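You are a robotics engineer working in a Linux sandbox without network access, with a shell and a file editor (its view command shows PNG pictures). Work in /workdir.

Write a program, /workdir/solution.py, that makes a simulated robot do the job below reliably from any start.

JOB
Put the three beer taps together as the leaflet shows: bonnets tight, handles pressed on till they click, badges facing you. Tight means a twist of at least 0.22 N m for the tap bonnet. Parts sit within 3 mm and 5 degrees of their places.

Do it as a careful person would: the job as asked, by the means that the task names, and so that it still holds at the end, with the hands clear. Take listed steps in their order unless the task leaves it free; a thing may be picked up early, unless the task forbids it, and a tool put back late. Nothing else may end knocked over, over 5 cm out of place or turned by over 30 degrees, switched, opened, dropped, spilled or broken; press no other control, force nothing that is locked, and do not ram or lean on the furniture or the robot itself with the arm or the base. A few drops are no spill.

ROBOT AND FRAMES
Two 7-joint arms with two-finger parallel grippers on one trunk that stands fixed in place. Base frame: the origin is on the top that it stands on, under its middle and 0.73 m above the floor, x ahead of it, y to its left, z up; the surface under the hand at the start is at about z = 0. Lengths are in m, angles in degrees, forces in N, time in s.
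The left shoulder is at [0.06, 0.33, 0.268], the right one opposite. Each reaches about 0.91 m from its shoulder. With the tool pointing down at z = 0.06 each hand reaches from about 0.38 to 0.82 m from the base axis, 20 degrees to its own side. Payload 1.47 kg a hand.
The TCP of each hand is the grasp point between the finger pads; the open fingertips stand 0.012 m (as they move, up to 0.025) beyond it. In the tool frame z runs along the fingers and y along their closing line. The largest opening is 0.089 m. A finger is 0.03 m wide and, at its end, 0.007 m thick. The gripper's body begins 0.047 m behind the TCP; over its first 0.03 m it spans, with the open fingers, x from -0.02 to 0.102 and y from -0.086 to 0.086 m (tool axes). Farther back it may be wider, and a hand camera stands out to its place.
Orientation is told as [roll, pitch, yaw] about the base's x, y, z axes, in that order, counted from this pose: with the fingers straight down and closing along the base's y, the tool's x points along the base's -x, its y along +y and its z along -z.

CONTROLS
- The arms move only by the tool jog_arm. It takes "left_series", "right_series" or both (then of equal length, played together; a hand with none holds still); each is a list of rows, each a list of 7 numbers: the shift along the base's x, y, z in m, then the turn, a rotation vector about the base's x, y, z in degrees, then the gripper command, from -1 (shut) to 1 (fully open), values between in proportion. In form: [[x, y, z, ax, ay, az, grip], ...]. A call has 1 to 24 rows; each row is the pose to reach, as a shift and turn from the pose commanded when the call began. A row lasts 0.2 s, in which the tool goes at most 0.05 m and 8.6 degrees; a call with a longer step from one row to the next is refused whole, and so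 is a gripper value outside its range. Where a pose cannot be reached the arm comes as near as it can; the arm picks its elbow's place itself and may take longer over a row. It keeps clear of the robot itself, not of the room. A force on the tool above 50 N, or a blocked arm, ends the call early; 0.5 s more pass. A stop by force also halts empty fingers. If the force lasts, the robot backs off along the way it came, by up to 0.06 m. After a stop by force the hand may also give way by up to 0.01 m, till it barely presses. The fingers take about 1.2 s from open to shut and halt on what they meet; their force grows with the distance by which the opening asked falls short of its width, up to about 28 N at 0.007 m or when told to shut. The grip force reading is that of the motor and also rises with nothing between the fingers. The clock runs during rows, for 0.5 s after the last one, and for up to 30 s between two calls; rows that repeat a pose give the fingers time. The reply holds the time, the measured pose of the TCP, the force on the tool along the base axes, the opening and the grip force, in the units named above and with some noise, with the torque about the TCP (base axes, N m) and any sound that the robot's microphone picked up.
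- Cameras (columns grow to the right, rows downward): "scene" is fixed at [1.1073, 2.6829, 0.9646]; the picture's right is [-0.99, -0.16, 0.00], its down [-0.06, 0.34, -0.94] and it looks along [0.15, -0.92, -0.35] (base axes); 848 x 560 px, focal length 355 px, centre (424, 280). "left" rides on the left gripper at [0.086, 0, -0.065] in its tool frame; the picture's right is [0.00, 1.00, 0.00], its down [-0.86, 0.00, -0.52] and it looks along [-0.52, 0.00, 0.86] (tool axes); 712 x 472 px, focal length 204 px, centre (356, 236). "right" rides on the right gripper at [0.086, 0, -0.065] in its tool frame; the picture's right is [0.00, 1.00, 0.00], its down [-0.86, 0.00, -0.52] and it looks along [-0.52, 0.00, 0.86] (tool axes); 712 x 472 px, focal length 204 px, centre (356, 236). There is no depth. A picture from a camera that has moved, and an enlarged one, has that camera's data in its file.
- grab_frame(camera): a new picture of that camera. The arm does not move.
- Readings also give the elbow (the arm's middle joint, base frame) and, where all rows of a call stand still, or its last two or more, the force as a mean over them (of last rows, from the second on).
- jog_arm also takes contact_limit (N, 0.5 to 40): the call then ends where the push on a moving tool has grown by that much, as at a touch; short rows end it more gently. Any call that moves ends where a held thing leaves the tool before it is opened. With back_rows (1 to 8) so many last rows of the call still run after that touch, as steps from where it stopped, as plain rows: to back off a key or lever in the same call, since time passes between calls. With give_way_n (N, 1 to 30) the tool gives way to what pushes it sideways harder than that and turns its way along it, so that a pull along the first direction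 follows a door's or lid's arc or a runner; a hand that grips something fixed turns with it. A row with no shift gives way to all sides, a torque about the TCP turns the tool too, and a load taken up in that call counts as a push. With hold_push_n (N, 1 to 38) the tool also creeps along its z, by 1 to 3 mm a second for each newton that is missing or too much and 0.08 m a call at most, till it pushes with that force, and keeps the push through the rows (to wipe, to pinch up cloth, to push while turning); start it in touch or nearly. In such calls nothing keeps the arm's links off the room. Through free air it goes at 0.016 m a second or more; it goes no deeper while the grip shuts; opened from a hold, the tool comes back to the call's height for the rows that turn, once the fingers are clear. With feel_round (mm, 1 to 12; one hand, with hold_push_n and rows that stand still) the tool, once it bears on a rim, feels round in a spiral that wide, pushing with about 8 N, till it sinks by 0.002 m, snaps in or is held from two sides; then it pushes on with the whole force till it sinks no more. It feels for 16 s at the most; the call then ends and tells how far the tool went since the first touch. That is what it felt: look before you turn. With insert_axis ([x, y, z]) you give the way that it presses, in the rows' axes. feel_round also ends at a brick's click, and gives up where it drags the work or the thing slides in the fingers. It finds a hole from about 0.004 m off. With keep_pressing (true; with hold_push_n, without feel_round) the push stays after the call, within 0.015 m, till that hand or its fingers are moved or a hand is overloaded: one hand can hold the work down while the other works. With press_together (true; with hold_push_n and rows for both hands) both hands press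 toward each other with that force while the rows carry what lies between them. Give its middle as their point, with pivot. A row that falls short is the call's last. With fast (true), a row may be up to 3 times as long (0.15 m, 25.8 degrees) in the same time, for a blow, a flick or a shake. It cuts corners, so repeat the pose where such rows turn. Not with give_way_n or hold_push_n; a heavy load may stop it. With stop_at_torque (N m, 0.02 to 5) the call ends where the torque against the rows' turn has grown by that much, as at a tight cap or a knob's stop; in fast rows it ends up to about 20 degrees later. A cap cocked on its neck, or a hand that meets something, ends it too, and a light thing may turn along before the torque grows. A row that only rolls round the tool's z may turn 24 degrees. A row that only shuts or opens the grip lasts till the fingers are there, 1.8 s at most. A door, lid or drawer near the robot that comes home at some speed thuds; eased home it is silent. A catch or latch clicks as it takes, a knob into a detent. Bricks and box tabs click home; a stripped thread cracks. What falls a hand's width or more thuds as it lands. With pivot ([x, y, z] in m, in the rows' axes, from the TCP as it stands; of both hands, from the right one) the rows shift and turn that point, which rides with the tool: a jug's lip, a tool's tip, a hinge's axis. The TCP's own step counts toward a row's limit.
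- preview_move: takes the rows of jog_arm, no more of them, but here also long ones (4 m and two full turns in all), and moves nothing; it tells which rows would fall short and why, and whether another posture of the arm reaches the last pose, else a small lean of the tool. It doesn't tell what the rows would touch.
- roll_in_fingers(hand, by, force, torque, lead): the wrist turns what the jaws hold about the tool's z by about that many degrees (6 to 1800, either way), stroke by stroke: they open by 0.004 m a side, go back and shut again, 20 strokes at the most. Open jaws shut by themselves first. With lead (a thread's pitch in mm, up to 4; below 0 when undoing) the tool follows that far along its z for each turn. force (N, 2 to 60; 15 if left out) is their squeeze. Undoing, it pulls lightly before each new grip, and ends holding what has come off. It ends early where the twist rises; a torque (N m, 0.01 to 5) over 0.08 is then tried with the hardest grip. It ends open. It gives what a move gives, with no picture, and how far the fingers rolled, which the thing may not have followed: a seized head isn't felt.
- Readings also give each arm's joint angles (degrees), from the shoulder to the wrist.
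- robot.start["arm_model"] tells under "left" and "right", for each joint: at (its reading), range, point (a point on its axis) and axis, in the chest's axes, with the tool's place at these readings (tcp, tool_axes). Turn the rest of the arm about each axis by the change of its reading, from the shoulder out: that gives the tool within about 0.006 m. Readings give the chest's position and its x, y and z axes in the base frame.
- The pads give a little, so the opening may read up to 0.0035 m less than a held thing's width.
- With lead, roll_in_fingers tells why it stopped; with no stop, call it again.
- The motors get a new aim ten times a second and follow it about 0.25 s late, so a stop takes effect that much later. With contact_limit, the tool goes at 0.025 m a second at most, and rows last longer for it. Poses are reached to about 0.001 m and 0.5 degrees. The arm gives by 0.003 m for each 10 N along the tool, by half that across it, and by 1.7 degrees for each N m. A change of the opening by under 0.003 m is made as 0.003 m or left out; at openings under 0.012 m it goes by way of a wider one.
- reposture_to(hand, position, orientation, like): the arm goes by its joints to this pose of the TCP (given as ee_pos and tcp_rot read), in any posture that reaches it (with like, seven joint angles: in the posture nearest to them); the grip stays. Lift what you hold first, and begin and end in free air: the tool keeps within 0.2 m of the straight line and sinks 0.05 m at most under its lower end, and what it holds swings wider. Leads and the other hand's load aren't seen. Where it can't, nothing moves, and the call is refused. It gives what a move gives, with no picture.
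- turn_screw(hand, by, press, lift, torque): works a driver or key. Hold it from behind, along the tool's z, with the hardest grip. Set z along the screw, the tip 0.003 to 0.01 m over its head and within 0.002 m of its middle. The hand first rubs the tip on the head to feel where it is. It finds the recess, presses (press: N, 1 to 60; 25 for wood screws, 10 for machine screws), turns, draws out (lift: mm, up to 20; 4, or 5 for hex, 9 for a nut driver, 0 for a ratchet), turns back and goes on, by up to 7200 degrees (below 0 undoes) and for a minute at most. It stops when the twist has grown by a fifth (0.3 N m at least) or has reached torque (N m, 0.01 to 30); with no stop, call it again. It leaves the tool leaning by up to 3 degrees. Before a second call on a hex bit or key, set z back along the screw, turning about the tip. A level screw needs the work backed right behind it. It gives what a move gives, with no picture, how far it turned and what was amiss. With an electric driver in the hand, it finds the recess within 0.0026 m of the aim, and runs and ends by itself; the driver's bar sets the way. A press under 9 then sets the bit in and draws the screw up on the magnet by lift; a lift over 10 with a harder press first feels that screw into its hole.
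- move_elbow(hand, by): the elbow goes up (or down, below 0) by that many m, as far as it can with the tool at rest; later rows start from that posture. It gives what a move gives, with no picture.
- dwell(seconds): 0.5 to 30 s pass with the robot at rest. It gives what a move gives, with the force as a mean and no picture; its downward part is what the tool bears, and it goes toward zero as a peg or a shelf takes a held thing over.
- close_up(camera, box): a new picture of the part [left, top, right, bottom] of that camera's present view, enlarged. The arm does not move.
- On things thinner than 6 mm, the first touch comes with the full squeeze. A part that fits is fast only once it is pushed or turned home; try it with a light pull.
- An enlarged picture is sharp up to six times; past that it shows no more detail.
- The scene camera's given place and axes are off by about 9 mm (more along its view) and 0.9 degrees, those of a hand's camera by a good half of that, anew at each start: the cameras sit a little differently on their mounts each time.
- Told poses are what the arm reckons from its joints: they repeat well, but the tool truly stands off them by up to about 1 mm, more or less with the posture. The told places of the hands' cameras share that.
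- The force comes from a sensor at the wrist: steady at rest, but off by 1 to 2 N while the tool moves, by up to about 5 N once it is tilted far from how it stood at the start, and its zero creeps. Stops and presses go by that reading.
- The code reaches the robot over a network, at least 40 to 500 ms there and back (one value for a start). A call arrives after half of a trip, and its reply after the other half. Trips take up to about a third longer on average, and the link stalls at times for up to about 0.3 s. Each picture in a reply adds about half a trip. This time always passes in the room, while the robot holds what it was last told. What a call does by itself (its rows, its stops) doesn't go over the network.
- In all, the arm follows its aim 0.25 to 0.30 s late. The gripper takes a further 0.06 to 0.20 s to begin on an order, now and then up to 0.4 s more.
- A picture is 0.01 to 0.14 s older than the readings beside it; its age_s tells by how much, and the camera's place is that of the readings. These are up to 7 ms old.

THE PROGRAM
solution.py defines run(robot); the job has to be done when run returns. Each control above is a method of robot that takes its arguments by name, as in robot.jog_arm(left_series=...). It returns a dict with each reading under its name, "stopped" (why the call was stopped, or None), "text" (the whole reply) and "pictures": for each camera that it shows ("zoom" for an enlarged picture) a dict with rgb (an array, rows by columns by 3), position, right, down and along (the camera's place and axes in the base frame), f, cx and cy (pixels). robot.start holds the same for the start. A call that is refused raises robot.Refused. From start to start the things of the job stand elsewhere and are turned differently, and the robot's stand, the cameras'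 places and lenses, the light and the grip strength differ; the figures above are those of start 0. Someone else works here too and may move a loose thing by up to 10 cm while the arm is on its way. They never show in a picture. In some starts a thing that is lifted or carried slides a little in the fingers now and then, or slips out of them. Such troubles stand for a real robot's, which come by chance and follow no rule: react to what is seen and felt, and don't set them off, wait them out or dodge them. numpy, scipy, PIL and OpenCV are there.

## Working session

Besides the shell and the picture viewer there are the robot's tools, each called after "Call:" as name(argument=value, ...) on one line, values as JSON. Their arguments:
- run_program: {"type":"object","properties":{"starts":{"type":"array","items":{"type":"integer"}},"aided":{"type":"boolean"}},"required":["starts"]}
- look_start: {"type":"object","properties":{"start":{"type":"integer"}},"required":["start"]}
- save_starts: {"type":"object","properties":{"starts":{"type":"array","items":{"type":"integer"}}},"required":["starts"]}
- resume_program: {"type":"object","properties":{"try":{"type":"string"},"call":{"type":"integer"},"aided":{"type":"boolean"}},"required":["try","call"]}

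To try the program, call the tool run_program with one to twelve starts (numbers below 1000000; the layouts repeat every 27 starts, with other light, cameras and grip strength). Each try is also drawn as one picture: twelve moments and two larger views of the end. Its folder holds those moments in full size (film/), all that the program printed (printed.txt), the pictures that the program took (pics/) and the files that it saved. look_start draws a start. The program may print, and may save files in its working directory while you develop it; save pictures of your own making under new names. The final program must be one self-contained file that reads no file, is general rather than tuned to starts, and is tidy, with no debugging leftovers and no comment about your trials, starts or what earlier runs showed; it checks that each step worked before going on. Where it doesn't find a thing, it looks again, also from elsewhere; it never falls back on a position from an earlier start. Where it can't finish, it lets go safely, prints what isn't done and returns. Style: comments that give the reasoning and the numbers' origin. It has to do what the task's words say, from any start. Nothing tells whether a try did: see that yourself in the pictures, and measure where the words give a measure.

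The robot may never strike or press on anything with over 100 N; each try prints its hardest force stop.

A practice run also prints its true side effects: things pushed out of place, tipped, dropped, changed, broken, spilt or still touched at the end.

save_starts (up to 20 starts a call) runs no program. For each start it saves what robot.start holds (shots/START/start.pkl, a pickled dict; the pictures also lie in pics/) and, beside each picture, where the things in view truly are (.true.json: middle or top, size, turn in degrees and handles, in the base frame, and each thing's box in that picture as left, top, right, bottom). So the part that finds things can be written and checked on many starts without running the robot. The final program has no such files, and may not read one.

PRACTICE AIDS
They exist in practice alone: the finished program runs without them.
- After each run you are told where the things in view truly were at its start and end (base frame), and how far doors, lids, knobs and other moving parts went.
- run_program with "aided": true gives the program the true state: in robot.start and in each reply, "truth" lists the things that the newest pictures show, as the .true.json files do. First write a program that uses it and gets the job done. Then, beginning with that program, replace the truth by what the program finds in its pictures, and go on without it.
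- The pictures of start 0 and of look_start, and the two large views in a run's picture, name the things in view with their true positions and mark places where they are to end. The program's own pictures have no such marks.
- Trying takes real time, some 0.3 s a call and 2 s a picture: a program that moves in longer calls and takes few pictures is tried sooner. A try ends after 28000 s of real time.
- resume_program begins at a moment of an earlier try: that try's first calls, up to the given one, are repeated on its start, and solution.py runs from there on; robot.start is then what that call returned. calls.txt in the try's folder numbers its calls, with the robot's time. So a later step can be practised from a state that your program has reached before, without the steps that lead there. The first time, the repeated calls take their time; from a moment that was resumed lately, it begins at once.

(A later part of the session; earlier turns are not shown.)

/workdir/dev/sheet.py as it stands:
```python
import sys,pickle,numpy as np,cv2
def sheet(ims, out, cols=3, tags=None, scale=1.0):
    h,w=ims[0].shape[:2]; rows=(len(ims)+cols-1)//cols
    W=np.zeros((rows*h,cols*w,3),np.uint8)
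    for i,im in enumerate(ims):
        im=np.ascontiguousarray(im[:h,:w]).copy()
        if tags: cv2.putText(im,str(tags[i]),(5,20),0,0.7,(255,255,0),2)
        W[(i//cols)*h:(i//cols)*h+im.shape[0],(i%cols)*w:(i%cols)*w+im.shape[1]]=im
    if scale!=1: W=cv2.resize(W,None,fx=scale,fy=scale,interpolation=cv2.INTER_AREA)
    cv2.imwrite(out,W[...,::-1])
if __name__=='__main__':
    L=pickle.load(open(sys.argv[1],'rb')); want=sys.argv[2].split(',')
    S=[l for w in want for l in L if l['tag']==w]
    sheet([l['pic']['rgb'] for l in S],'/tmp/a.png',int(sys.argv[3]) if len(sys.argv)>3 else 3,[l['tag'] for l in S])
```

View /tmp/a.png

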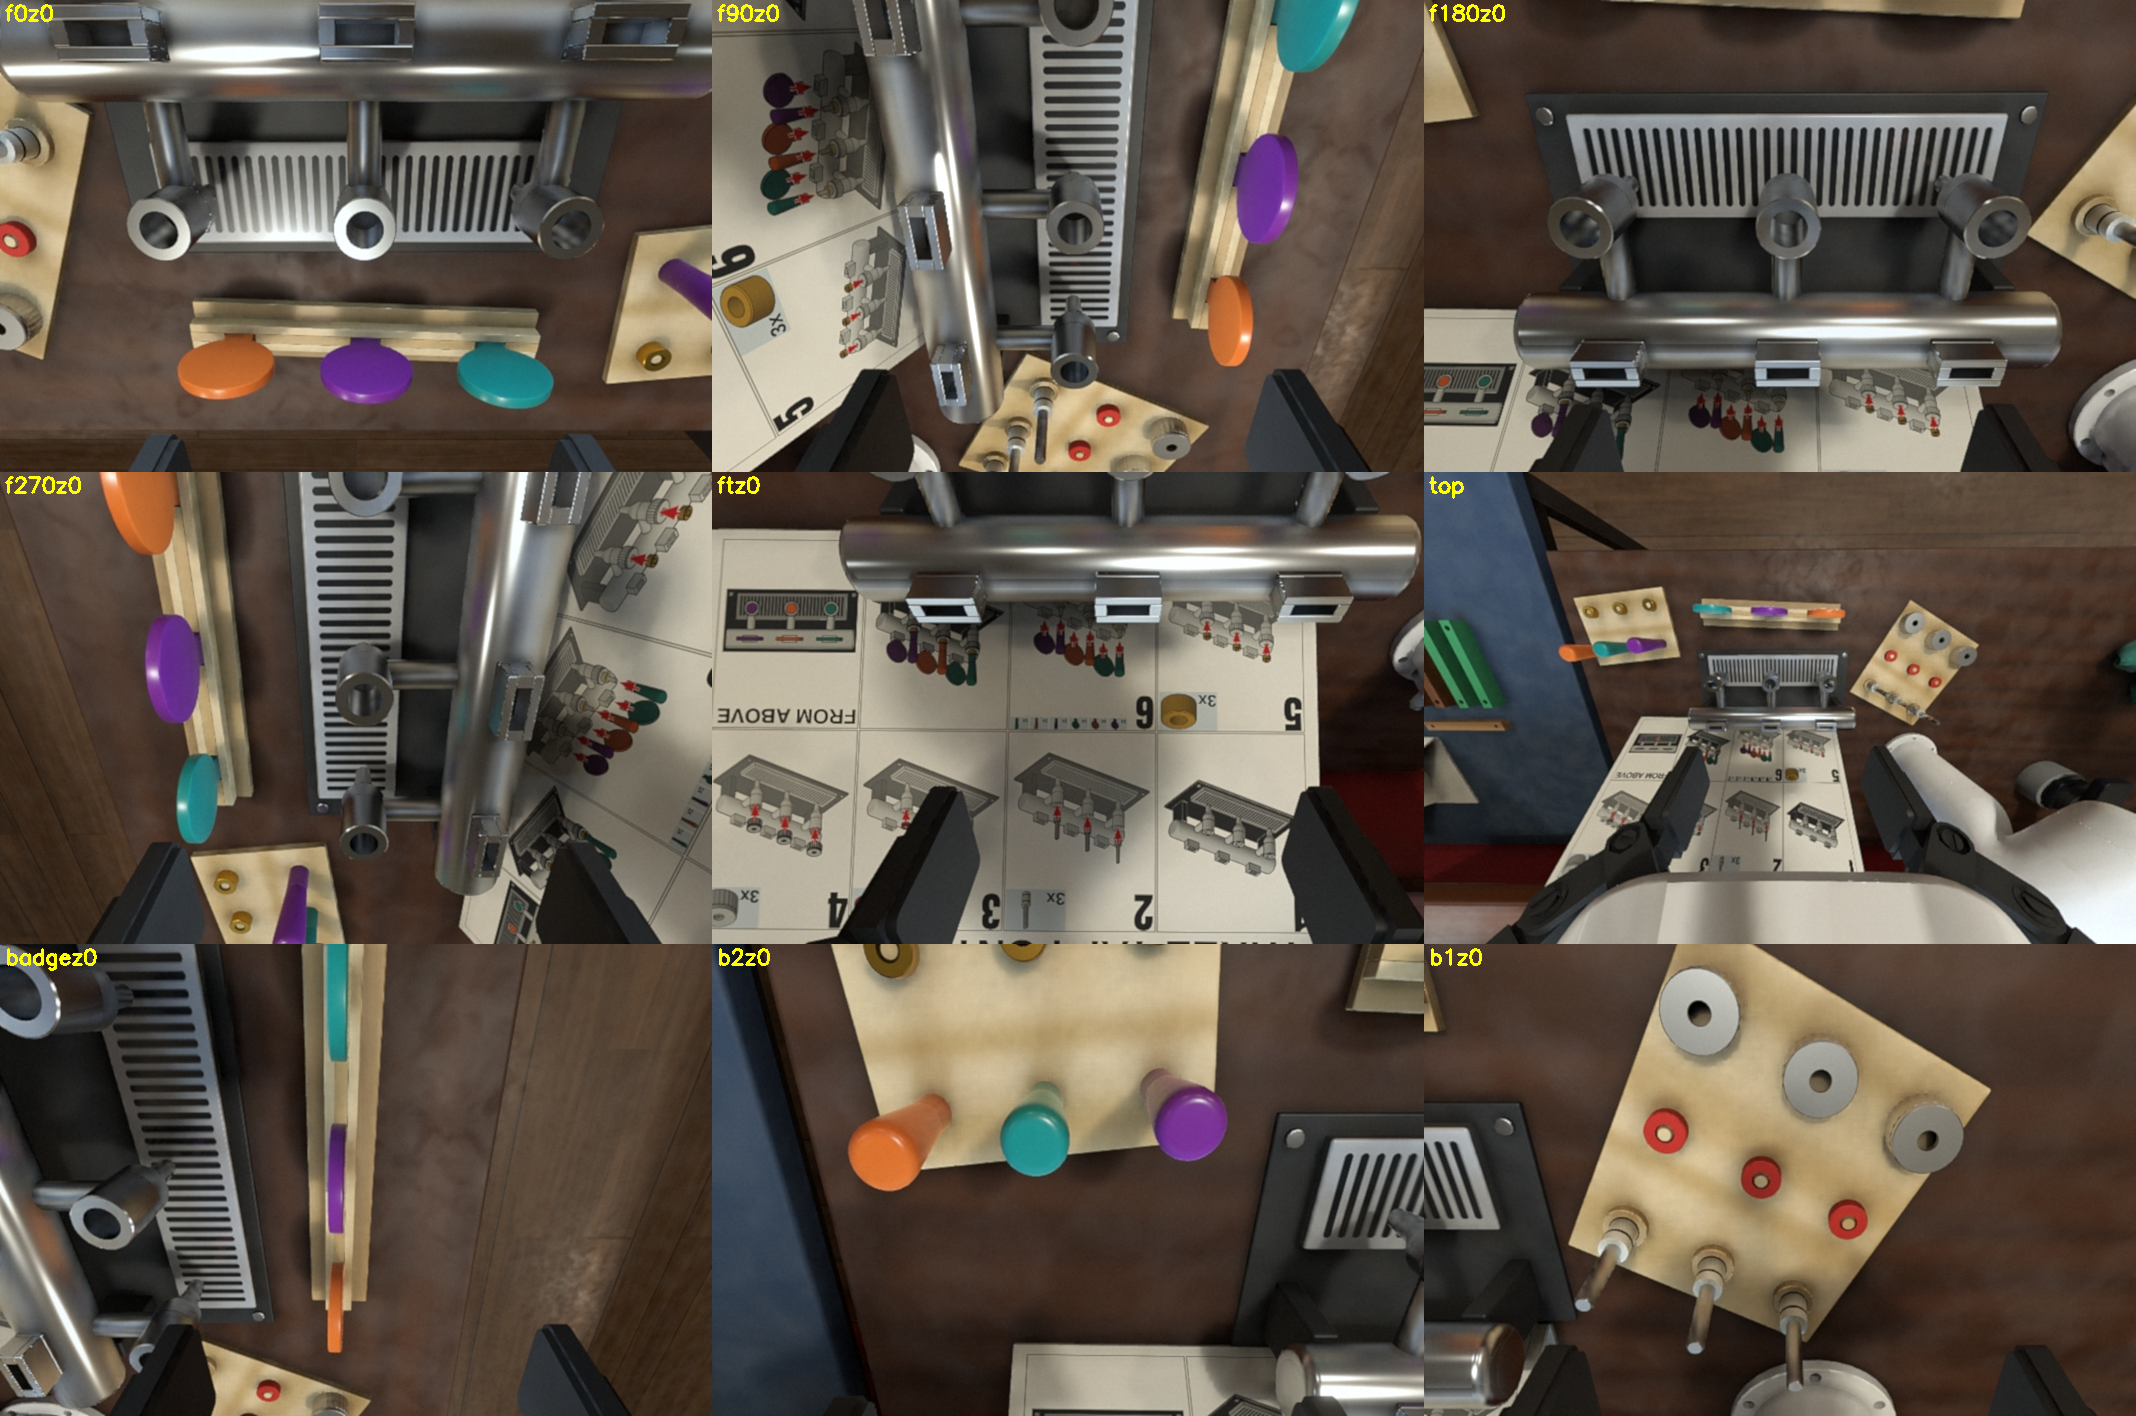

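```bash
cd /workdir; cat > dev/ba.py <<'EOF'
import pickle,sys,numpy as np,cv2
from scipy.spatial.transform import Rotation as Rot
from scipy.optimize import least_squares
np.set_printoptions(precision=3,suppress=True,linewidth=160)
def camR(p):
    R=np.stack([p['right'],p['down'],p['along']],1); u,_,v=np.linalg.svd(R); return u@v
def run(s,free):
    L=pickle.load(open(f'runs/008_start{s}/log.pkl','rb'))
    P=[l['pic'] for l in L]; sift=cv2.SIFT_create(4000,contrastThreshold=0.015,enable_precise_upscale=True)
    K=[]
    for p in P:
        g=cv2.cvtColor(p['rgb'],cv2.COLOR_RGB2GRAY); k,d=sift.detectAndCompute(g,None)
        xy=np.array([q.pt for q in k])+0.5; K.append(((xy-[p['cx'],p['cy']])/p['f'],d))
    M=[]
    for i in range(len(P)):
        for j in range(i):
            if np.linalg.norm(P[i]['position']-P[j]['position'])<0.02: continue
            for a,b in cv2.BFMatcher().knnMatch(K[i][1],K[j][1],k=2):
                if a.distance<0.72*b.distance: M.append([i,j,*K[i][0][a.queryIdx],*K[j][0][a.trainIdx]])
    M=np.array(M); I=M[:,0].astype(int); J=M[:,1].astype(int)
    Rs=np.array([camR(p) for p in P]); Ts=np.array([p['position'] for p in P]); F=np.array([p['f'] for p in P])
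    w=1/np.sqrt(1/F[I]**2+1/F[J]**2)
    def res(x,full=False):
        R=Rs@Rot.from_rotvec(np.radians(x[3:6])).as_matrix(); T=Ts+Rs@(x[:3]/1000)
        def ray(i,xy):
            xy=(xy+x[8:10]/204)*(1+x[6]/100+x[7]/100*(xy**2).sum(1,keepdims=True))
            d=np.einsum('nij,nj->ni',R[i],np.c_[xy,np.ones(len(xy))]); return d/np.linalg.norm(d,axis=1,keepdims=True)
        a=ray(I,M[:,2:4]); b=ray(J,M[:,4:6]); t=T[J]-T[I]; t/=np.linalg.norm(t,axis=1,keepdims=True)
        e=(np.cross(a,b)*t).sum(1)/np.sqrt((np.cross(t,a)**2).sum(1)+(np.cross(t,b)**2).sum(1))
        return e*w*1.4
    x=np.zeros(10)
    for sc in (4,2,1,0.5):
        def f(y):
            z=np.zeros(10); z[free]=y; return res(z)
        r=least_squares(f,x[free],loss='cauchy',f_scale=sc); x[free]=r.x
    e=res(x); ok=abs(e)<1.5
    C=np.linalg.inv(r.jac.T@r.jac)*e[ok].var()
    print(s,len(M),ok.sum(),'rms %.2f'%e[ok].std(),x,'sd',np.sqrt(np.diag(C)))
for s in (0,1,3,8,13,18):
    run(s,list(range(6))); run(s,list(range(8))); run(s,list(range(10)))
EOF
python3 dev/ba.py
```

```text
0 4259 1626 rms 0.41 [ 3.255 -0.963  7.591  0.1   -0.222 -0.602  0.     0.     0.     0.   ] sd [0.089 0.152 0.118 0.022 0.017 0.012]
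0 4259 4259 rms 0.01 [849720.564 -66475.608 -39231.99     -35.035    -81.462     29.913   -100.         0.         0.         0.   ] sd [12926.552  2299.576  1384.448     4.342     1.425     4.647     0.        0.   ]
0 4259 4259 rms 0.00 [3585511.753 -300739.712 -177811.948     -46.333     -76.875      41.759    -100.          0.       1960.658    3007.136] sd [54693.524 10687.176  6439.002     2.541     1.123     2.774     0.        0.     3575.293  5535.145]
1 7313 2284 rms 0.39 [ 5.714 -2.133 -7.721  0.047  0.188  0.158  0.     0.     0.     0.   ] sd [0.065 0.113 0.094 0.017 0.013 0.01 ]
1 7313 7313 rms 0.05 [93023.278 -5068.687 -2993.365   -43.515   -79.467    40.339   -99.999     0.        0.        0.   ] sd [1198.902  217.35   130.736   12.019    4.778   12.664    0.001    0.   ]
1 7313 7313 rms 0.01 [584985.127 -34819.029 -20469.515   -138.18      76.308    147.554   -100.        -0.     -1012.114   3294.313] sd [ 6852.115  1345.28    810.499     0.576    21.875     1.909     0.        0.     3282.627 10084.101]
3 7662 2641 rms 0.41 [-0.156 -5.219 -3.742  0.359 -0.316 -0.245  0.     0.     0.     0.   ] sd [0.075 0.106 0.092 0.017 0.015 0.01 ]
3 7662 7662 rms 0.00 [1250960.426  -59468.169  -35902.405     -12.107     -87.622       8.158    -100.         -0.          0.          0.   ] sd [14290.697  2621.583  1576.47     10.139     1.156    10.459     0.        0.   ]
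3 7662 7662 rms 0.00 [1671166.366  -79180.532  -47797.739     -13.139     -87.509       9.244    -100.          0.       5221.798    9899.322] sd [19085.803  3495.27   2100.234     9.233     1.132     9.529     0.        0.    33956.456 64370.481]
8 6695 2421 rms 0.40 [-2.186  1.75  -4.903 -0.343 -0.322  0.04   0.     0.     0.     0.   ] sd [0.094 0.118 0.104 0.019 0.018 0.011]
8 6695 6695 rms 0.01 [669776.85  -56636.702 -32814.467    -19.496    -85.24      12.848   -100.         0.         0.         0.   ] sd [8215.603 1606.137  960.902    6.023    1.144    6.384    0.       0.   ]
8 6695 6695 rms 0.01 [553266.747 -46667.565 -27038.219    -23.774    -84.36      17.432    -99.999      0.       679.126   5702.428] sd [ 6798.343  1330.289   796.186     5.39      1.226     5.732     0.        0.     2384.205 18394.803]
13 6942 2202 rms 0.42 [0.765 2.387 7.769 0.326 0.171 0.191 0.    0.    0.    0.   ] sd [0.083 0.135 0.106 0.021 0.016 0.012]
13 6942 6942 rms 0.00 [1705969.116 -106799.579  -60840.155     -10.103     -87.412       4.786    -100.          0.          0.          0.   ] sd [20251.367  3316.704  1986.728     8.533     0.867     8.87      0.        0.   ]
13 6942 6942 rms 0.00 [1405567.979  -87310.454  -49786.64       -2.685     -87.946      -2.881    -100.         -0.       2565.507   -5581.446] sd [16710.853  2709.542  1625.981    11.176     0.449    11.57      0.        0.    13523.258 28801.343]
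18 4187 1454 rms 0.44 [ 0.565 -0.911 10.648  0.509  0.271  0.364  0.     0.     0.     0.   ] sd [0.101 0.158 0.097 0.027 0.021 0.015]
18 4187 4187 rms 0.00 [8872576.627 -268415.032 -190352.107      16.495     -87.807     -19.559    -100.          0.          0.          0.   ] sd [137124.721  26663.972  18437.125     12.801      1.601     12.95       0.         0.   ]
18 4187 4187 rms 0.00 [7931112.303 -239619.776 -140690.801      44.377     -81.167     -47.645    -100.         -0.       5082.407    5308.835] sd [122658.224  23240.089  14049.379      6.102      2.245      6.087      0.         0.     45017.576  47698.442]
```

```bash
cd /workdir; python3 - <<'EOF'
s=open('dev/ba.py').read()
s=s[:s.index("    x=np.zeros(10)\n")]+'''    x=np.zeros(10); keep=np.ones(len(M),bool)
    for n in (6,7,8,10):
      free=list(range(n))
      for sc in ((4,2,1,0.5) if n==6 else (0.4,)):
        def f(y):
            z=np.zeros(10); z[free]=y; return res(z)[keep]/(1+z[6]/100)
        r=least_squares(f,x[free],loss='cauchy',f_scale=sc); x[free]=r.x
      e=res(x); ok=abs(e)<1.5
      if n==6: keep=abs(e)<3
      C=np.linalg.inv(r.jac.T@r.jac)*e[ok].var()
      print(s,ok.sum(),'rms %.3f med %.3f'%(e[ok].std(),np.median(abs(e[keep]))),x[:n],'sd',np.sqrt(np.diag(C))[6:])
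for s in (0,1,3,8,13,18): run(s,None)
'''
open('dev/ba.py','w').write(s)
EOF
python3 dev/ba.py
```

```text
0 1626 rms 0.408 med 0.197 [ 3.255 -0.963  7.591  0.1   -0.222 -0.602] sd []
0 1629 rms 0.413 med 0.196 [ 3.346 -0.951  7.38   0.098 -0.237 -0.605 -0.087] sd [0.133]
0 1628 rms 0.411 med 0.196 [ 3.383 -0.971  7.239  0.097 -0.244 -0.603 -0.119 -0.047] sd [0.137 0.06 ]
0 1631 rms 0.416 med 0.194 [ 3.435 -1.064  7.206  0.128 -0.222 -0.603 -0.128 -0.047 -0.138  0.178] sd [0.157 0.06  0.14  0.233]
1 2284 rms 0.387 med 0.182 [ 5.714 -2.133 -7.721  0.047  0.188  0.158] sd []
1 2285 rms 0.388 med 0.182 [ 5.724 -2.081 -7.575  0.055  0.186  0.158  0.065] sd [0.102]
1 2284 rms 0.387 med 0.183 [ 5.736 -2.096 -7.679  0.054  0.184  0.158  0.035 -0.025] sd [0.106 0.051]
1 2283 rms 0.386 med 0.182 [ 5.767 -2.11  -7.616  0.065  0.192  0.157  0.057 -0.021 -0.056  0.054] sd [0.146 0.054 0.109 0.198]
3 2641 rms 0.407 med 0.191 [-0.156 -5.219 -3.742  0.359 -0.316 -0.245] sd []
3 2640 rms 0.406 med 0.192 [-0.176 -5.132 -3.863  0.365 -0.312 -0.245 -0.041] sd [0.08]
3 2641 rms 0.406 med 0.192 [-0.163 -5.158 -4.022  0.363 -0.315 -0.245 -0.082 -0.047] sd [0.1   0.046]
3 2641 rms 0.403 med 0.189 [-0.002 -5.24  -4.032  0.385 -0.275 -0.249 -0.079 -0.05  -0.296  0.15 ] sd [0.125 0.046 0.095 0.166]
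8 2421 rms 0.403 med 0.182 [-2.186  1.75  -4.903 -0.343 -0.322  0.04 ] sd []
8 2420 rms 0.402 med 0.181 [-2.259  1.847 -5.046 -0.333 -0.307  0.039 -0.069] sd [0.095]
8 2422 rms 0.402 med 0.182 [-2.122  1.804 -5.441 -0.335 -0.332  0.038 -0.165 -0.121] sd [0.093 0.048]
8 2419 rms 0.399 med 0.177 [-2.319  1.554 -4.354 -0.162 -0.318  0.04   0.213 -0.117  0.088  0.753] sd [0.103 0.047 0.11  0.175]
13 2202 rms 0.415 med 0.227 [0.765 2.387 7.769 0.326 0.171 0.191] sd []
13 2199 rms 0.411 med 0.218 [ 1.006  2.27   7.287  0.296  0.13   0.188 -0.184] sd [0.101]
13 2197 rms 0.409 med 0.218 [ 1.045  2.272  7.162  0.3    0.122  0.189 -0.214 -0.055] sd [0.105 0.055]
13 2195 rms 0.407 med 0.220 [ 0.985  2.02   7.923  0.431  0.118  0.19   0.054 -0.041  0.069  0.622] sd [0.141 0.057 0.131 0.252]
18 1454 rms 0.439 med 0.213 [ 0.565 -0.911 10.648  0.509  0.271  0.364] sd []
18 1456 rms 0.441 med 0.204 [ 0.532 -1.097 10.504  0.491  0.274  0.371 -0.146] sd [0.073]
18 1454 rms 0.438 med 0.208 [ 0.528 -1.112 10.492  0.491  0.275  0.372 -0.138 -0.039] sd [0.074 0.066]
18 1453 rms 0.436 med 0.203 [ 0.558 -1.094 10.5    0.492  0.291  0.371 -0.135 -0.04  -0.094 -0.01 ] sd [0.076 0.068 0.161 0.234]
```

```bash
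cd /workdir; cat > dev/vis.py <<'EOF'
import pickle,sys,numpy as np,cv2
from scipy.spatial.transform import Rotation as Rot
from scipy.optimize import least_squares
from scipy.ndimage import map_coordinates
np.set_printoptions(precision=3,suppress=True,linewidth=160)
CAL={0:[3.255,-0.963,7.591,0.1,-0.222,-0.602],1:[5.714,-2.133,-7.721,0.047,0.188,0.158],3:[-0.156,-5.219,-3.742,0.359,-0.316,-0.245],
8:[-2.186,1.75,-4.903,-0.343,-0.322,0.04],13:[0.765,2.387,7.769,0.326,0.171,0.191],18:[0.565,-0.911,10.648,0.509,0.271,0.364]}
class View:
    def __init__(s,p,cal):
        cal=np.array(cal,float)
        R=np.stack([p['right'],p['down'],p['along']],1); u,_,v=np.linalg.svd(R); R=u@v
        s.T=p['position']+R@cal[:3]/1000; s.R=R@Rot.from_rotvec(cal[3:],degrees=True).as_matrix()
        s.f=p['f']; s.c=np.array([p['cx'],p['cy']])-0.5; s.rgb=p['rgb']; s.im=cv2.GaussianBlur(s.rgb.astype(np.float32),(0,0),0.7)
    def px(s,P):
        d=(np.asarray(P,float)-s.T)@s.R; return s.c+s.f*d[...,:2]/d[...,2:]
    def ray(s,uv):
        uv=np.asarray(uv,float); d=np.concatenate([(uv-s.c)/s.f,np.ones(uv.shape[:-1]+(1,))],-1)@s.R.T; return d/np.linalg.norm(d,axis=-1,keepdims=True)
    def plane(s,uv,z):
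        d=s.ray(uv); return s.T+d*((z-s.T[2])/d[...,2:])
    def sample(s,uv,im=None):
        uv=uv.astype(np.float32); return cv2.remap(s.im if im is None else im,uv[...,0],uv[...,1],cv2.INTER_LINEAR)
def tri(vs,uvs):
    A=np.zeros((3,3)); b=np.zeros(3)
    for v,uv in zip(vs,uvs):
        d=v.ray(uv); M=np.eye(3)-np.outer(d,d); A+=M; b+=M@v.T
    return np.linalg.solve(A,b)
def circle(c,r,n=72):
    t=np.arange(n)*2*np.pi/n; e=np.c_[np.cos(t),np.sin(t),0*t]
    return np.array(c)+r*e, np.c_[-e[:,1],e[:,0],0*t]
def seg(a,b,n=16,m=0.1):
    a=np.array(a,float); b=np.array(b,float); t=np.linspace(m,1-m,n)[:,None]
    return a+(b-a)*t, np.tile((b-a)/np.linalg.norm(b-a),(n,1))
def cat(*c): return np.vstack([a for a,b in c]),np.vstack([b for a,b in c])
def fit(views,model,x,reach=(6,4,2.5,2),verbose=True):
    x=np.array(x,float)
    for L in reach:
        P,T=model(x); obs=[]
        for v in views:
            uv=v.px(P); t=v.px(P+T*1e-4)-uv; t/=np.linalg.norm(t,axis=1,keepdims=True); n=np.c_[-t[:,1],t[:,0]]
            k=np.arange(-L-1,L+1.01,0.5); pr=v.sample(uv[:,None]+k[None,:,None]*n[:,None])
            g=np.linalg.norm(pr[:,2:]-pr[:,:-2],axis=2); k=k[1:-1]
            pk=(g[:,1:-1]>=g[:,2:])&(g[:,1:-1]>g[:,:-2]); sc=np.where(pk,np.sqrt(g[:,1:-1])*np.exp(-0.5*(k[1:-1]/L)**2),0)
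            j=sc.argmax(1)+1; i=np.arange(len(j)); a,b,c=g[i,j-1],g[i,j],g[i,j+1]
            off=k[j]+0.25*(a-c)/np.minimum(a-2*b+c,-1e-6)
            ok=(sc.max(1)>2.2)&(uv>6).all(1)&(uv<[706,466]).all(1)
            obs.append((ok,uv+off[:,None]*n,n))
        def res(x):
            P,_=model(x); return np.concatenate([((v.px(P)-q)*n).sum(1)[ok] for v,(ok,q,n) in zip(views,obs)])
        r=least_squares(res,x,loss='cauchy',f_scale=L/5,x_scale=1e-3,diff_step=None); x=r.x
    if verbose: print('  ',x*1000,'med %.2f n %d'%(np.median(abs(r.fun)),len(r.fun)))
    return x
def load(s,run='008'):
    return {l['tag']:View(l['pic'],CAL[s]) for l in pickle.load(open(f'/workdir/runs/{run}_start{s}/log.pkl','rb'))}
def draw(v,P,col=(0,255,0),im=None,k=1):
    im=cv2.resize(v.rgb,None,fx=k,fy=k,interpolation=cv2.INTER_CUBIC) if im is None else im
    for u in v.px(P): cv2.circle(im,tuple(int(a) for a in np.round(((u+.5)*k-.5)*16)),8,col,-1,cv2.LINE_AA,4)
    return im
EOF
cat > /tmp/m.py <<'EOF'
import sys; sys.path.insert(0,'/workdir/dev')
from vis import *
from sheet import sheet
V=load(8); vs=[V[k+'z0'] for k in ('f0','f90','f180','f270')]
c=tri(vs,[(365,229),(1076-712,228),(1787-1424,227),(364,699-472)]); print(c)
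sk=tri(vs,[(366,30),(924-712,237),(1788-1424,374),(519,708-472)]); print(sk)
def m(x): return cat(circle(x[:3],x[3]),circle(x[:3],x[4]))
for dy in (-.1,0,.1): fit(vs,m,[c[0],c[1]+dy,c[2],.0145,.0087],reach=(12,8,4,2.5,2))
def rect(c,a,b):
    q=[np.array(c)+[i*a,j*b,0] for i,j in ((1,1),(-1,1),(-1,-1),(1,-1))]
    return cat(*[seg(q[i],q[(i+1)%4],20 if i%2 else 8) for i in range(4)])
vv=[V['f180z0'],V['ftz0'],V['f90z0'],V['f270z0'],V['f0z0']]
for dy in (-.1,0,.1):
    x=fit(vv,lambda x:cat(rect(x[:3],x[3],x[4])),[sk[0],sk[1]+dy,sk[2],.004,.013],reach=(4,2.5,2))
t=[tri([V['f180z0'],V['f0z0']],[(1567-1424,113),(158,243)])]
print(V['f180z0'].plane([[1567-1424,113],[2007-1424,114],[1593-1424,217],[1973-1424,217]],0.016))
V7=load(0,'007')
V0=load(0); 
print(tri([V7['bore'],V7['tapside']],[(296*1.045,331*1.045),((1676-1363)*1.045,368*1.045)]))
EOF
python3 /tmp/m.py
```

```text
[0.26  0.64  0.105]
[0.19  0.64  0.116]
   [259.856 547.119 106.318  10.936  10.923] med 0.60 n 316
   [259.828 639.978 106.579  13.552   8.219] med 0.35 n 551
   [259.153 733.868 104.941  11.569  10.567] med 0.80 n 225
   [190.05  632.002 117.138   3.596 -78.445] med 0.52 n 148
   [189.992 639.875 116.988   3.531  10.423] med 0.25 n 280
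   [190.493 738.696 117.801   3.985  12.922] med 0.41 n 168
[[0.295 0.763 0.016]
 [0.294 0.516 0.016]
 [0.235 0.761 0.016]
 [0.235 0.522 0.016]]
[0.26  0.64  0.106]
```

```bash
cd /workdir; cat > /tmp/m.py <<'EOF'
import sys; sys.path.insert(0,'/workdir/dev')
from vis import *
from sheet import sheet
def rect(c,a,b):
    q=[np.array(c)+[i*a,j*b,0] for i,j in ((1,1),(-1,1),(-1,-1),(1,-1))]
    return cat(*[seg(q[i],q[(i+1)%4],20 if i%2 else 8) for i in range(4)])
def m(x): return cat(circle(x[:3],x[3]),circle(x[:3],x[4]))
for s in (0,1,3,8,13,18):
    print(s)
    V=load(s); vs=[V[k+'z0'] for k in ('f0','f90','f180','f270')]
    for dy in (-.09,0,.09): fit(vs,m,[.26,.64+dy,.1065,.01355,.0082],reach=(4,2.5,2))
    vv=[V['f180z0'],V['ftz0'],V['f90z0'],V['f270z0'],V['f0z0']]
    for dy in (-.09,0,.09):
        x=fit(vv,lambda x:cat(rect(x[:3],x[3],x[4])),[.19,.64+dy,.117,.0035,.0104],reach=(3,2.5,2))
V=load(0,'007')
ims=[]
for k in ('bore','socket'):
    P=np.vstack([m([.26,.64,.1065,.01355,.0082])[0],rect([.19,.64,.117],.0035,.0104)[0]])
    u=V[k].px([.26,.64,.1065] if k=='bore' else [.19,.64,.117]).astype(int)*4
    ims.append(draw(V[k],P,k=4)[u[1]-400:u[1]+400,u[0]-400:u[0]+400])
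sheet(ims,'/tmp/a.png',2)
EOF
python3 /tmp/m.py
```

```text
0
   [260.256 549.879 106.218  13.99    8.433] med 0.37 n 482
   [260.342 639.94  106.586  13.547   8.402] med 0.36 n 568
   [260.44  729.875 106.464  13.417   8.406] med 0.29 n 469
   [190.317 550.008 117.126   3.559  10.676] med 0.32 n 223
   [190.091 639.909 117.207   3.975  10.524] med 0.23 n 260
   [190.333 729.814 117.372   3.889  10.543] med 0.34 n 222
1
   [260.191 549.154 106.181  13.703   8.338] med 0.34 n 514
   [260.271 639.205 106.046  13.758   8.286] med 0.34 n 534
   [260.193 729.152 106.183  13.439   8.333] med 0.30 n 513
   [190.096 549.113 117.      3.524  10.426] med 0.24 n 260
   [190.291 639.122 117.173   3.492  10.449] med 0.20 n 278
   [190.226 729.012 117.214   3.664  10.429] med 0.32 n 265
3
   [260.115 550.695 106.389  13.752   8.309] med 0.36 n 526
   [260.017 640.809 106.568  13.663   8.279] med 0.44 n 551
   [259.814 730.764 106.057  14.045   8.392] med 0.37 n 523
   [189.915 550.206 116.882   3.491  10.362] med 0.42 n 266
   [189.928 640.405 117.372   3.603  10.36 ] med 0.40 n 280
   [189.825 730.247 117.722   3.638  10.304] med 0.23 n 263
8
   [259.865 550.005 106.288  13.619   8.259] med 0.26 n 499
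   [259.829 639.981 106.585  13.56    8.219] med 0.34 n 550
   [259.915 729.818 106.218  13.24    8.304] med 0.29 n 460
   [189.669 549.653 116.401   3.352  10.483] med 0.27 n 248
   [189.995 639.866 116.997   3.533  10.42 ] med 0.26 n 280
   [189.957 729.745 117.018   3.679  10.387] med 0.27 n 246
13
   [259.682 549.466 104.953  13.697   8.363] med 0.43 n 464
   [259.908 639.697 104.763  13.706   8.346] med 0.48 n 562
   [260.086 730.088 104.636  13.601   8.429] med 0.37 n 465
   [189.747 549.725 115.838   3.539  10.555] med 0.16 n 212
   [189.684 639.957 115.486   3.637  10.563] med 0.26 n 254
   [190.262 729.87  116.07    3.679  10.536] med 0.25 n 214
18
   [259.483 550.058 106.168  13.934   8.377] med 0.38 n 481
   [259.455 639.975 106.483  13.46    8.369] med 0.27 n 569
   [259.44  729.798 106.164  13.464   8.402] med 0.27 n 480
   [189.81  550.05  117.19    3.548  10.57 ] med 0.09 n 220
   [189.605 639.921 116.939   3.719  10.604] med 0.22 n 258
   [189.62  729.606 117.299   3.781  10.491] med 0.24 n 220
```

View /tmp/a.png

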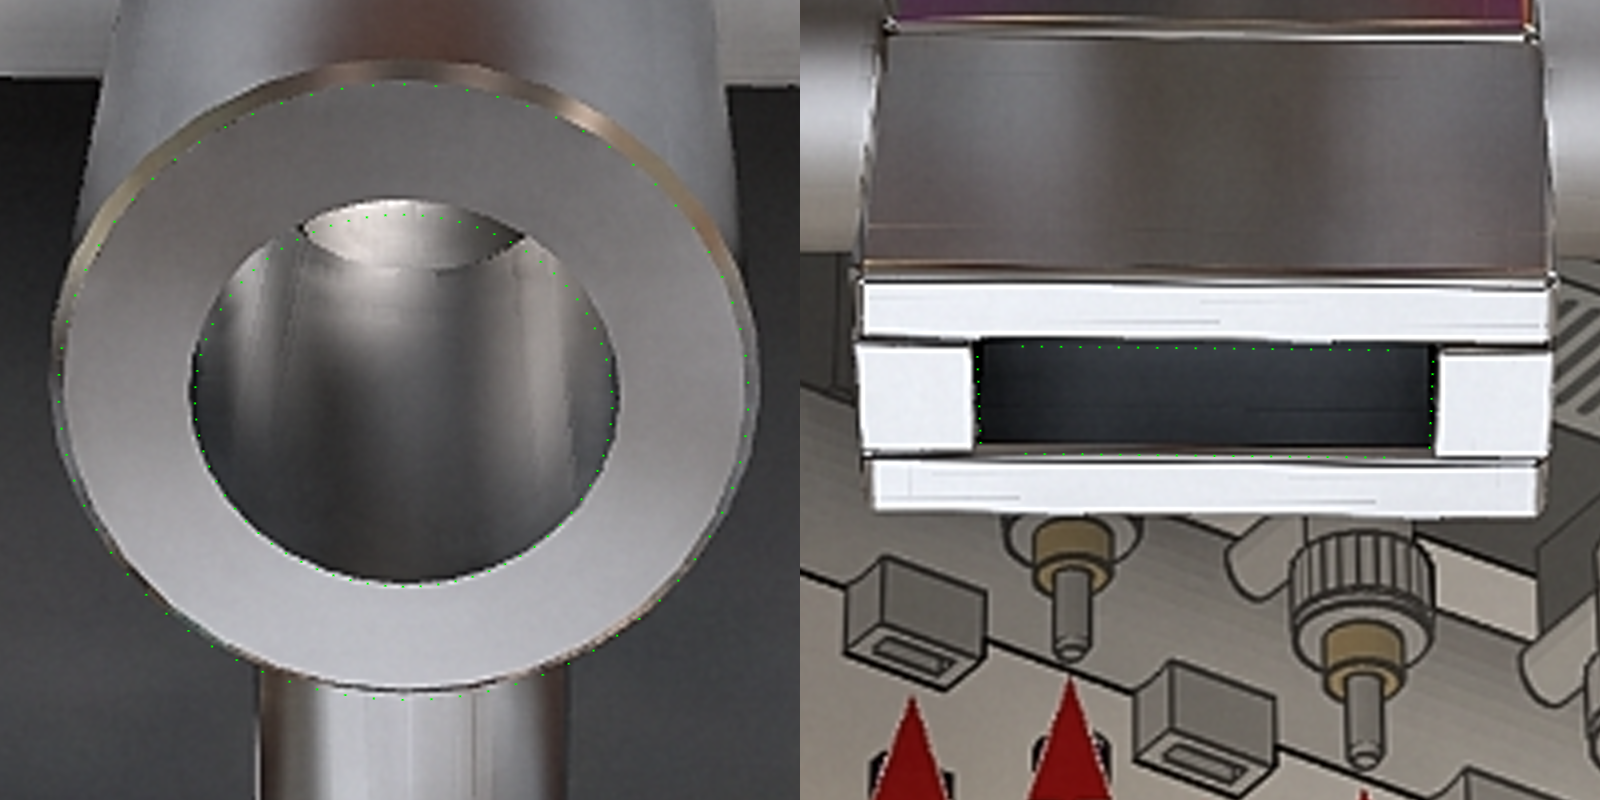

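```bash
cd /workdir; cat > /tmp/m.py <<'EOF'
import sys; sys.path.insert(0,'/workdir/dev')
from vis import *
from sheet import sheet
V=load(0,'007'); W=load(0)
def two(z): return lambda x: cat(circle([x[0],x[1],z],x[2]),circle([x[0],x[1],z],x[3]))
print('seal'); fit([V['seal']],two(.017),[.274,.328,.0107,.0046],reach=(8,4,2))
print('bonnet'); fit([V['bonnet']],two(.029),[.333,.310,.0175,.0052],reach=(8,4,2))
print('collar'); fit([V['collar']],two(.020),[.303,.877,.0095,.0046],reach=(8,4,2))
def vert(v,c,half=(0.03,0.1),res=0.0001,z0=0):
    d=np.array([c[0],c[1],0])-v.T; d[2]=0; d/=np.linalg.norm(d); e=np.array([d[1],-d[0],0])
    a,b=np.meshgrid(np.arange(-half[0],half[0],res),np.arange(half[1]+z0,z0,-res))
    im=v.sample(v.px(np.array([c[0],c[1],0])+a[...,None]*e+b[...,None]*[0,0,1]),v.rgb)[:1000,:600].copy()
    for k in range(0,100,10): cv2.line(im,(0,1000-k*10),(600,1000-k*10),(0,255,0),1); cv2.putText(im,str(k+int(z0*1000)),(0,998-k*10),0,.5,(0,255,0))
    for k in range(0,600,100): cv2.line(im,(k,0),(k,1000),(0,255,0),1)
    return im
ims=[vert(V['piston'],[.212,.346]),vert(V['handle'],[.237,.875]),vert(W['f0z0'],[.401,.642])]
sheet(ims,'/tmp/a.png',3)
EOF
python3 /tmp/m.py
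```

```text
seal
   [273.875 327.191  10.999   4.459] med 0.25 n 141
bonnet
   [333.329 309.365  17.505   5.195] med 0.36 n 140
collar
   [303.036 876.755  10.004   4.022] med 0.24 n 131
```

View /tmp/a.png

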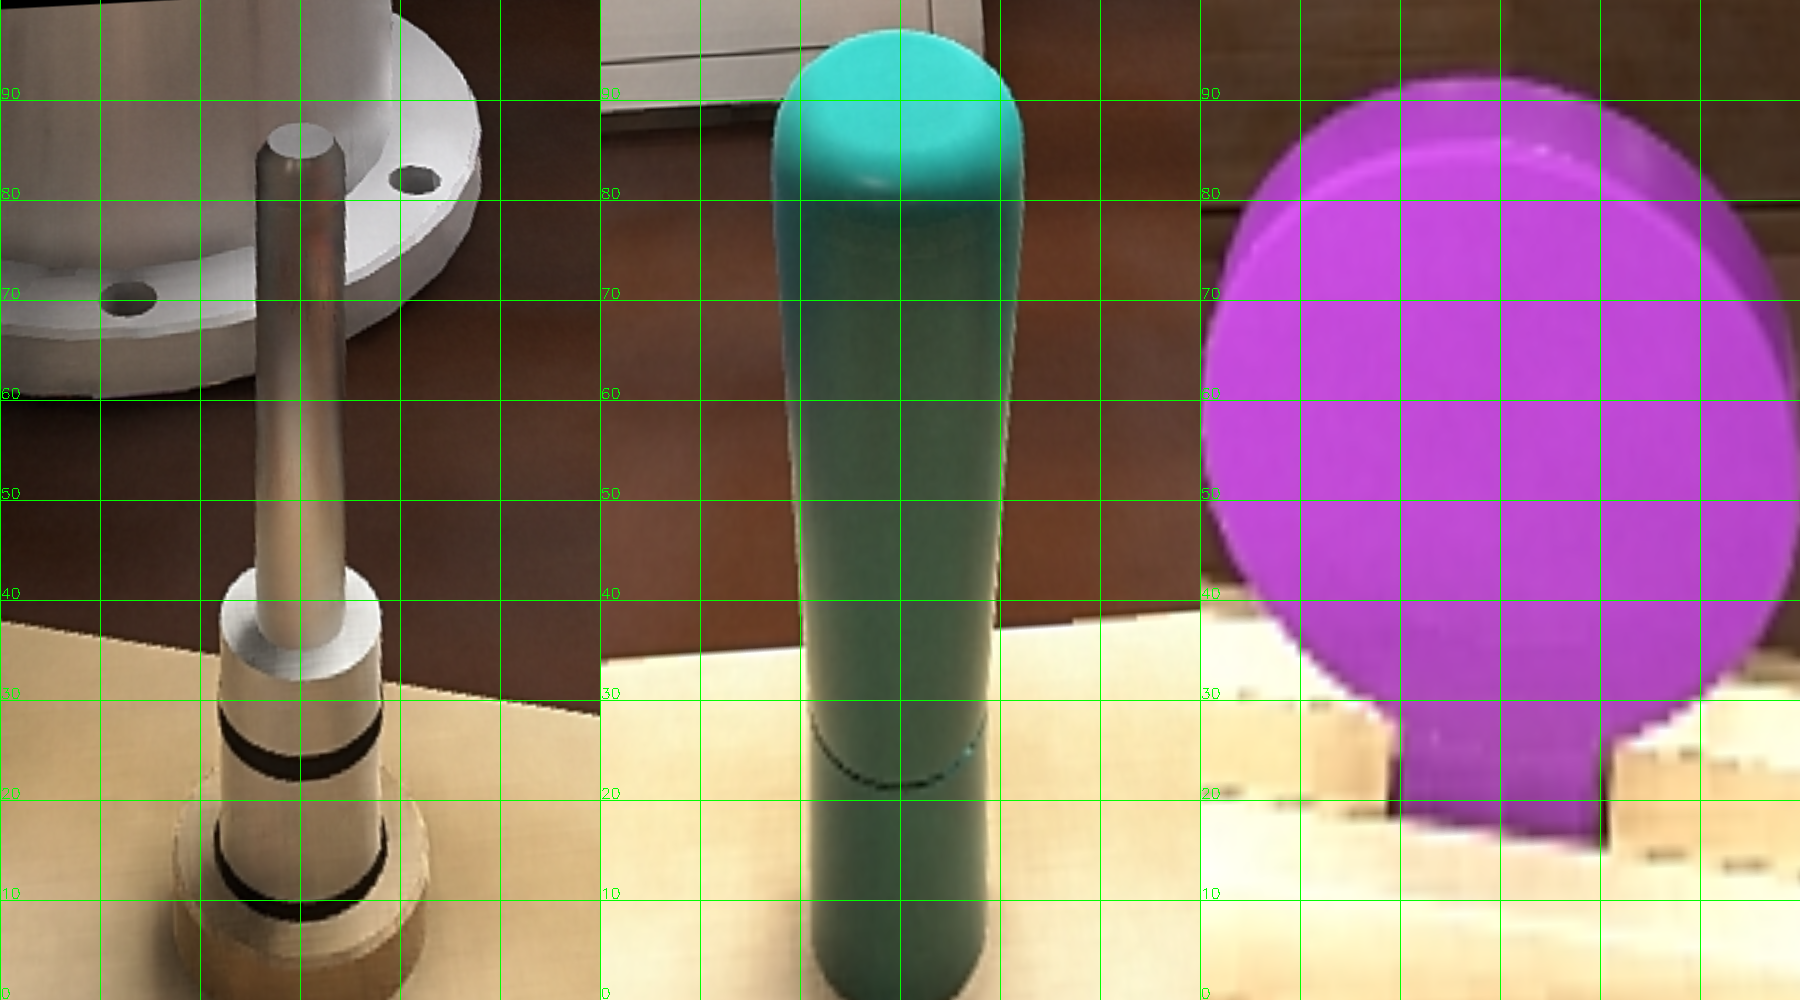

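```bash
cd /workdir; cat > dev/exp.py <<'EOF'
import numpy as np, cv2, pickle
from scipy.spatial.transform import Rotation as Rot
np.set_printoptions(precision=4,suppress=True,linewidth=160)
R0 = np.diag([-1.0, 1.0, -1.0])
def rpy2R(rpy): return Rot.from_euler('xyz', rpy, degrees=True).as_matrix() @ R0
def ori(yaw, lean=0): return Rot.from_euler('z', yaw, degrees=True).as_matrix() @ Rot.from_euler('y', -lean, degrees=True).as_matrix() @ R0
def tip(w): return 0.012+np.sqrt(0.055**2-(w/2-0.009)**2)-0.04204
LOG=[]
class Arm:
    def __init__(s, robot, g=1.0):
        s.r=robot; s.g=g
        s.take(robot.start if 'left_ee_pos' in robot.start else robot.dwell(seconds=0.5))
    def take(s, rep, tag=None):
        s.last=rep; s.p=np.array(rep['left_ee_pos']); s.R=rpy2R(rep['left_tcp_rot'])
        if tag:
            extra=[l for l in rep['text'].split('\n') if not l.startswith(('time','left_','right_','chest','left joints'))]
            print(tag,'t%.0f'%rep['time'],rep['left_ee_pos'],rep['left_tcp_rot'],'F',rep['left_force'],'M',rep['left_moment'],'w',rep['left_width'],rep['left_grip_force'],rep['stopped'],extra)
        return rep
    def jog(s, rows, tag=None, **kw):
        return s.take(s.r.jog_arm(left_series=[[float(x) for x in r]+[s.g] for r in rows], **kw), tag)
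    def go(s, p=None, R=None, step=0.045, tag=None, fine=False, **kw):
        p=s.p.copy() if p is None else np.array(p,float); R=s.R if R is None else R
        while True:
            d=p-s.p; rv=Rot.from_matrix(R@s.R.T).as_rotvec(degrees=True)
            n=max(1,int(np.ceil(max(np.linalg.norm(d)/step,np.linalg.norm(rv)/8)))); m=min(n,23)
            rows=[np.r_[d,rv]*(i+1)/n for i in range(m)]
            rep=s.jog(rows+rows[-1:],tag,**kw)
            if rep['stopped'] or m==n: break
        if fine: return s.go(p,R,tag=tag)
        return rep
    def rel(s,d,n=1,tag=None,**kw): return s.jog([np.r_[d,0,0,0]*(i+1)/n for i in range(n)],tag,**kw)
    def grip(s,w,tag=None):
        s.g=float(np.clip(2*w/0.0889-1,-1,1)); return s.jog([np.zeros(6)]*2,tag)
    def snap(s,tag,at=None,zoom=3,cam='left'):
        if at is None or cam=='scene':
            r=s.r.grab_frame(camera=cam); pic=r['pictures'][cam]
        else:
            pic=dict(position=s.p+s.R@[.0862,0,-.0653],right=s.R[:,1],down=s.R@[-.856,0,-.517],along=s.R@[-.517,0,.856],f=203.9,cx=356,cy=236)
        if at is not None:
            d=np.array(at)-pic['position']; z=d@pic['along']; u=pic['cx']+pic['f']*d@pic['right']/z; v=pic['cy']+pic['f']*d@pic['down']/z
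            W,H=pic['cx'],pic['cy']; w,h=W/zoom,H/zoom; u=np.clip(u,w,2*W-w); v=np.clip(v,h,2*H-h)
            r=s.r.close_up(camera=cam,box=[int(u-w),int(v-h),int(u+w),int(v+h)]); pic=r['pictures']['zoom']
        LOG.append(dict(tag=tag,pic=pic,arm={k:v for k,v in s.last.items() if k!='pictures'},rep={k:v for k,v in r.items() if k!='pictures'}))
        pickle.dump(LOG,open('log.pkl','wb'))
        tr=r.get('truth'); tr=tr['things'] if isinstance(tr,dict) else tr
        for t in tr or []:
            if t['centre'][2]>0.06 and 'leaflet' not in t['name']: print('   truth',t['name'],t['centre'],t['foot_top_z'],'yaw',t['yaw'],'tilt',t['tilt'])
        return pic
EOF
cat dev/exp.py > solution.py; cat >> solution.py <<'EOF'
def run(robot):
    a=Arm(robot); T=np.array([.2603,.64])
    a.go([.3,.64,.33],ori(0)); a.snap('g0',[.3,.64,.40],6,'scene')
    a.grip(.03,'grip'); a.snap('g1',[.3,.64,.40],6,'scene')
    a.go([.3,.64,.33],ori(-110)); a.snap('g2',[.3,.64,.40],6,'scene')
    R=ori(-180,15)
    a.go([.212,.3455,.16],R,tag='over',fine=True)
    for i in range(3): a.jog([np.zeros(6)],'still')
    a.snap('pre',[.212,.346,.06],3)
    a.go([.212,.3455,.085],R,tag='down',fine=True)
    a.grip(0,'shut'); a.snap('held0',a.p+[0,0,-.03],2.5)
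    a.rel([0,0,.02],4,'lift'); a.go([.212,.3455,.22],R,tag='up'); a.snap('held1',a.p+[0,0,-.03],2.5)
    a.go([*T,.22],R); a.go([*T,.188],R,tag='hover',fine=True); a.snap('hover',a.p+[0,0,-.05],3)
    a.rel([0,0,-.06],12,'insert',contact_limit=4); a.jog([np.zeros(6)]*3,'rest'); a.snap('in',a.p+[0,0,-.03],3)
    a.grip(.035,'open'); a.rel([0,0,.07],3,'up'); a.snap('done',[*T,.13],4)
EOF
```

```text
(no output)
```

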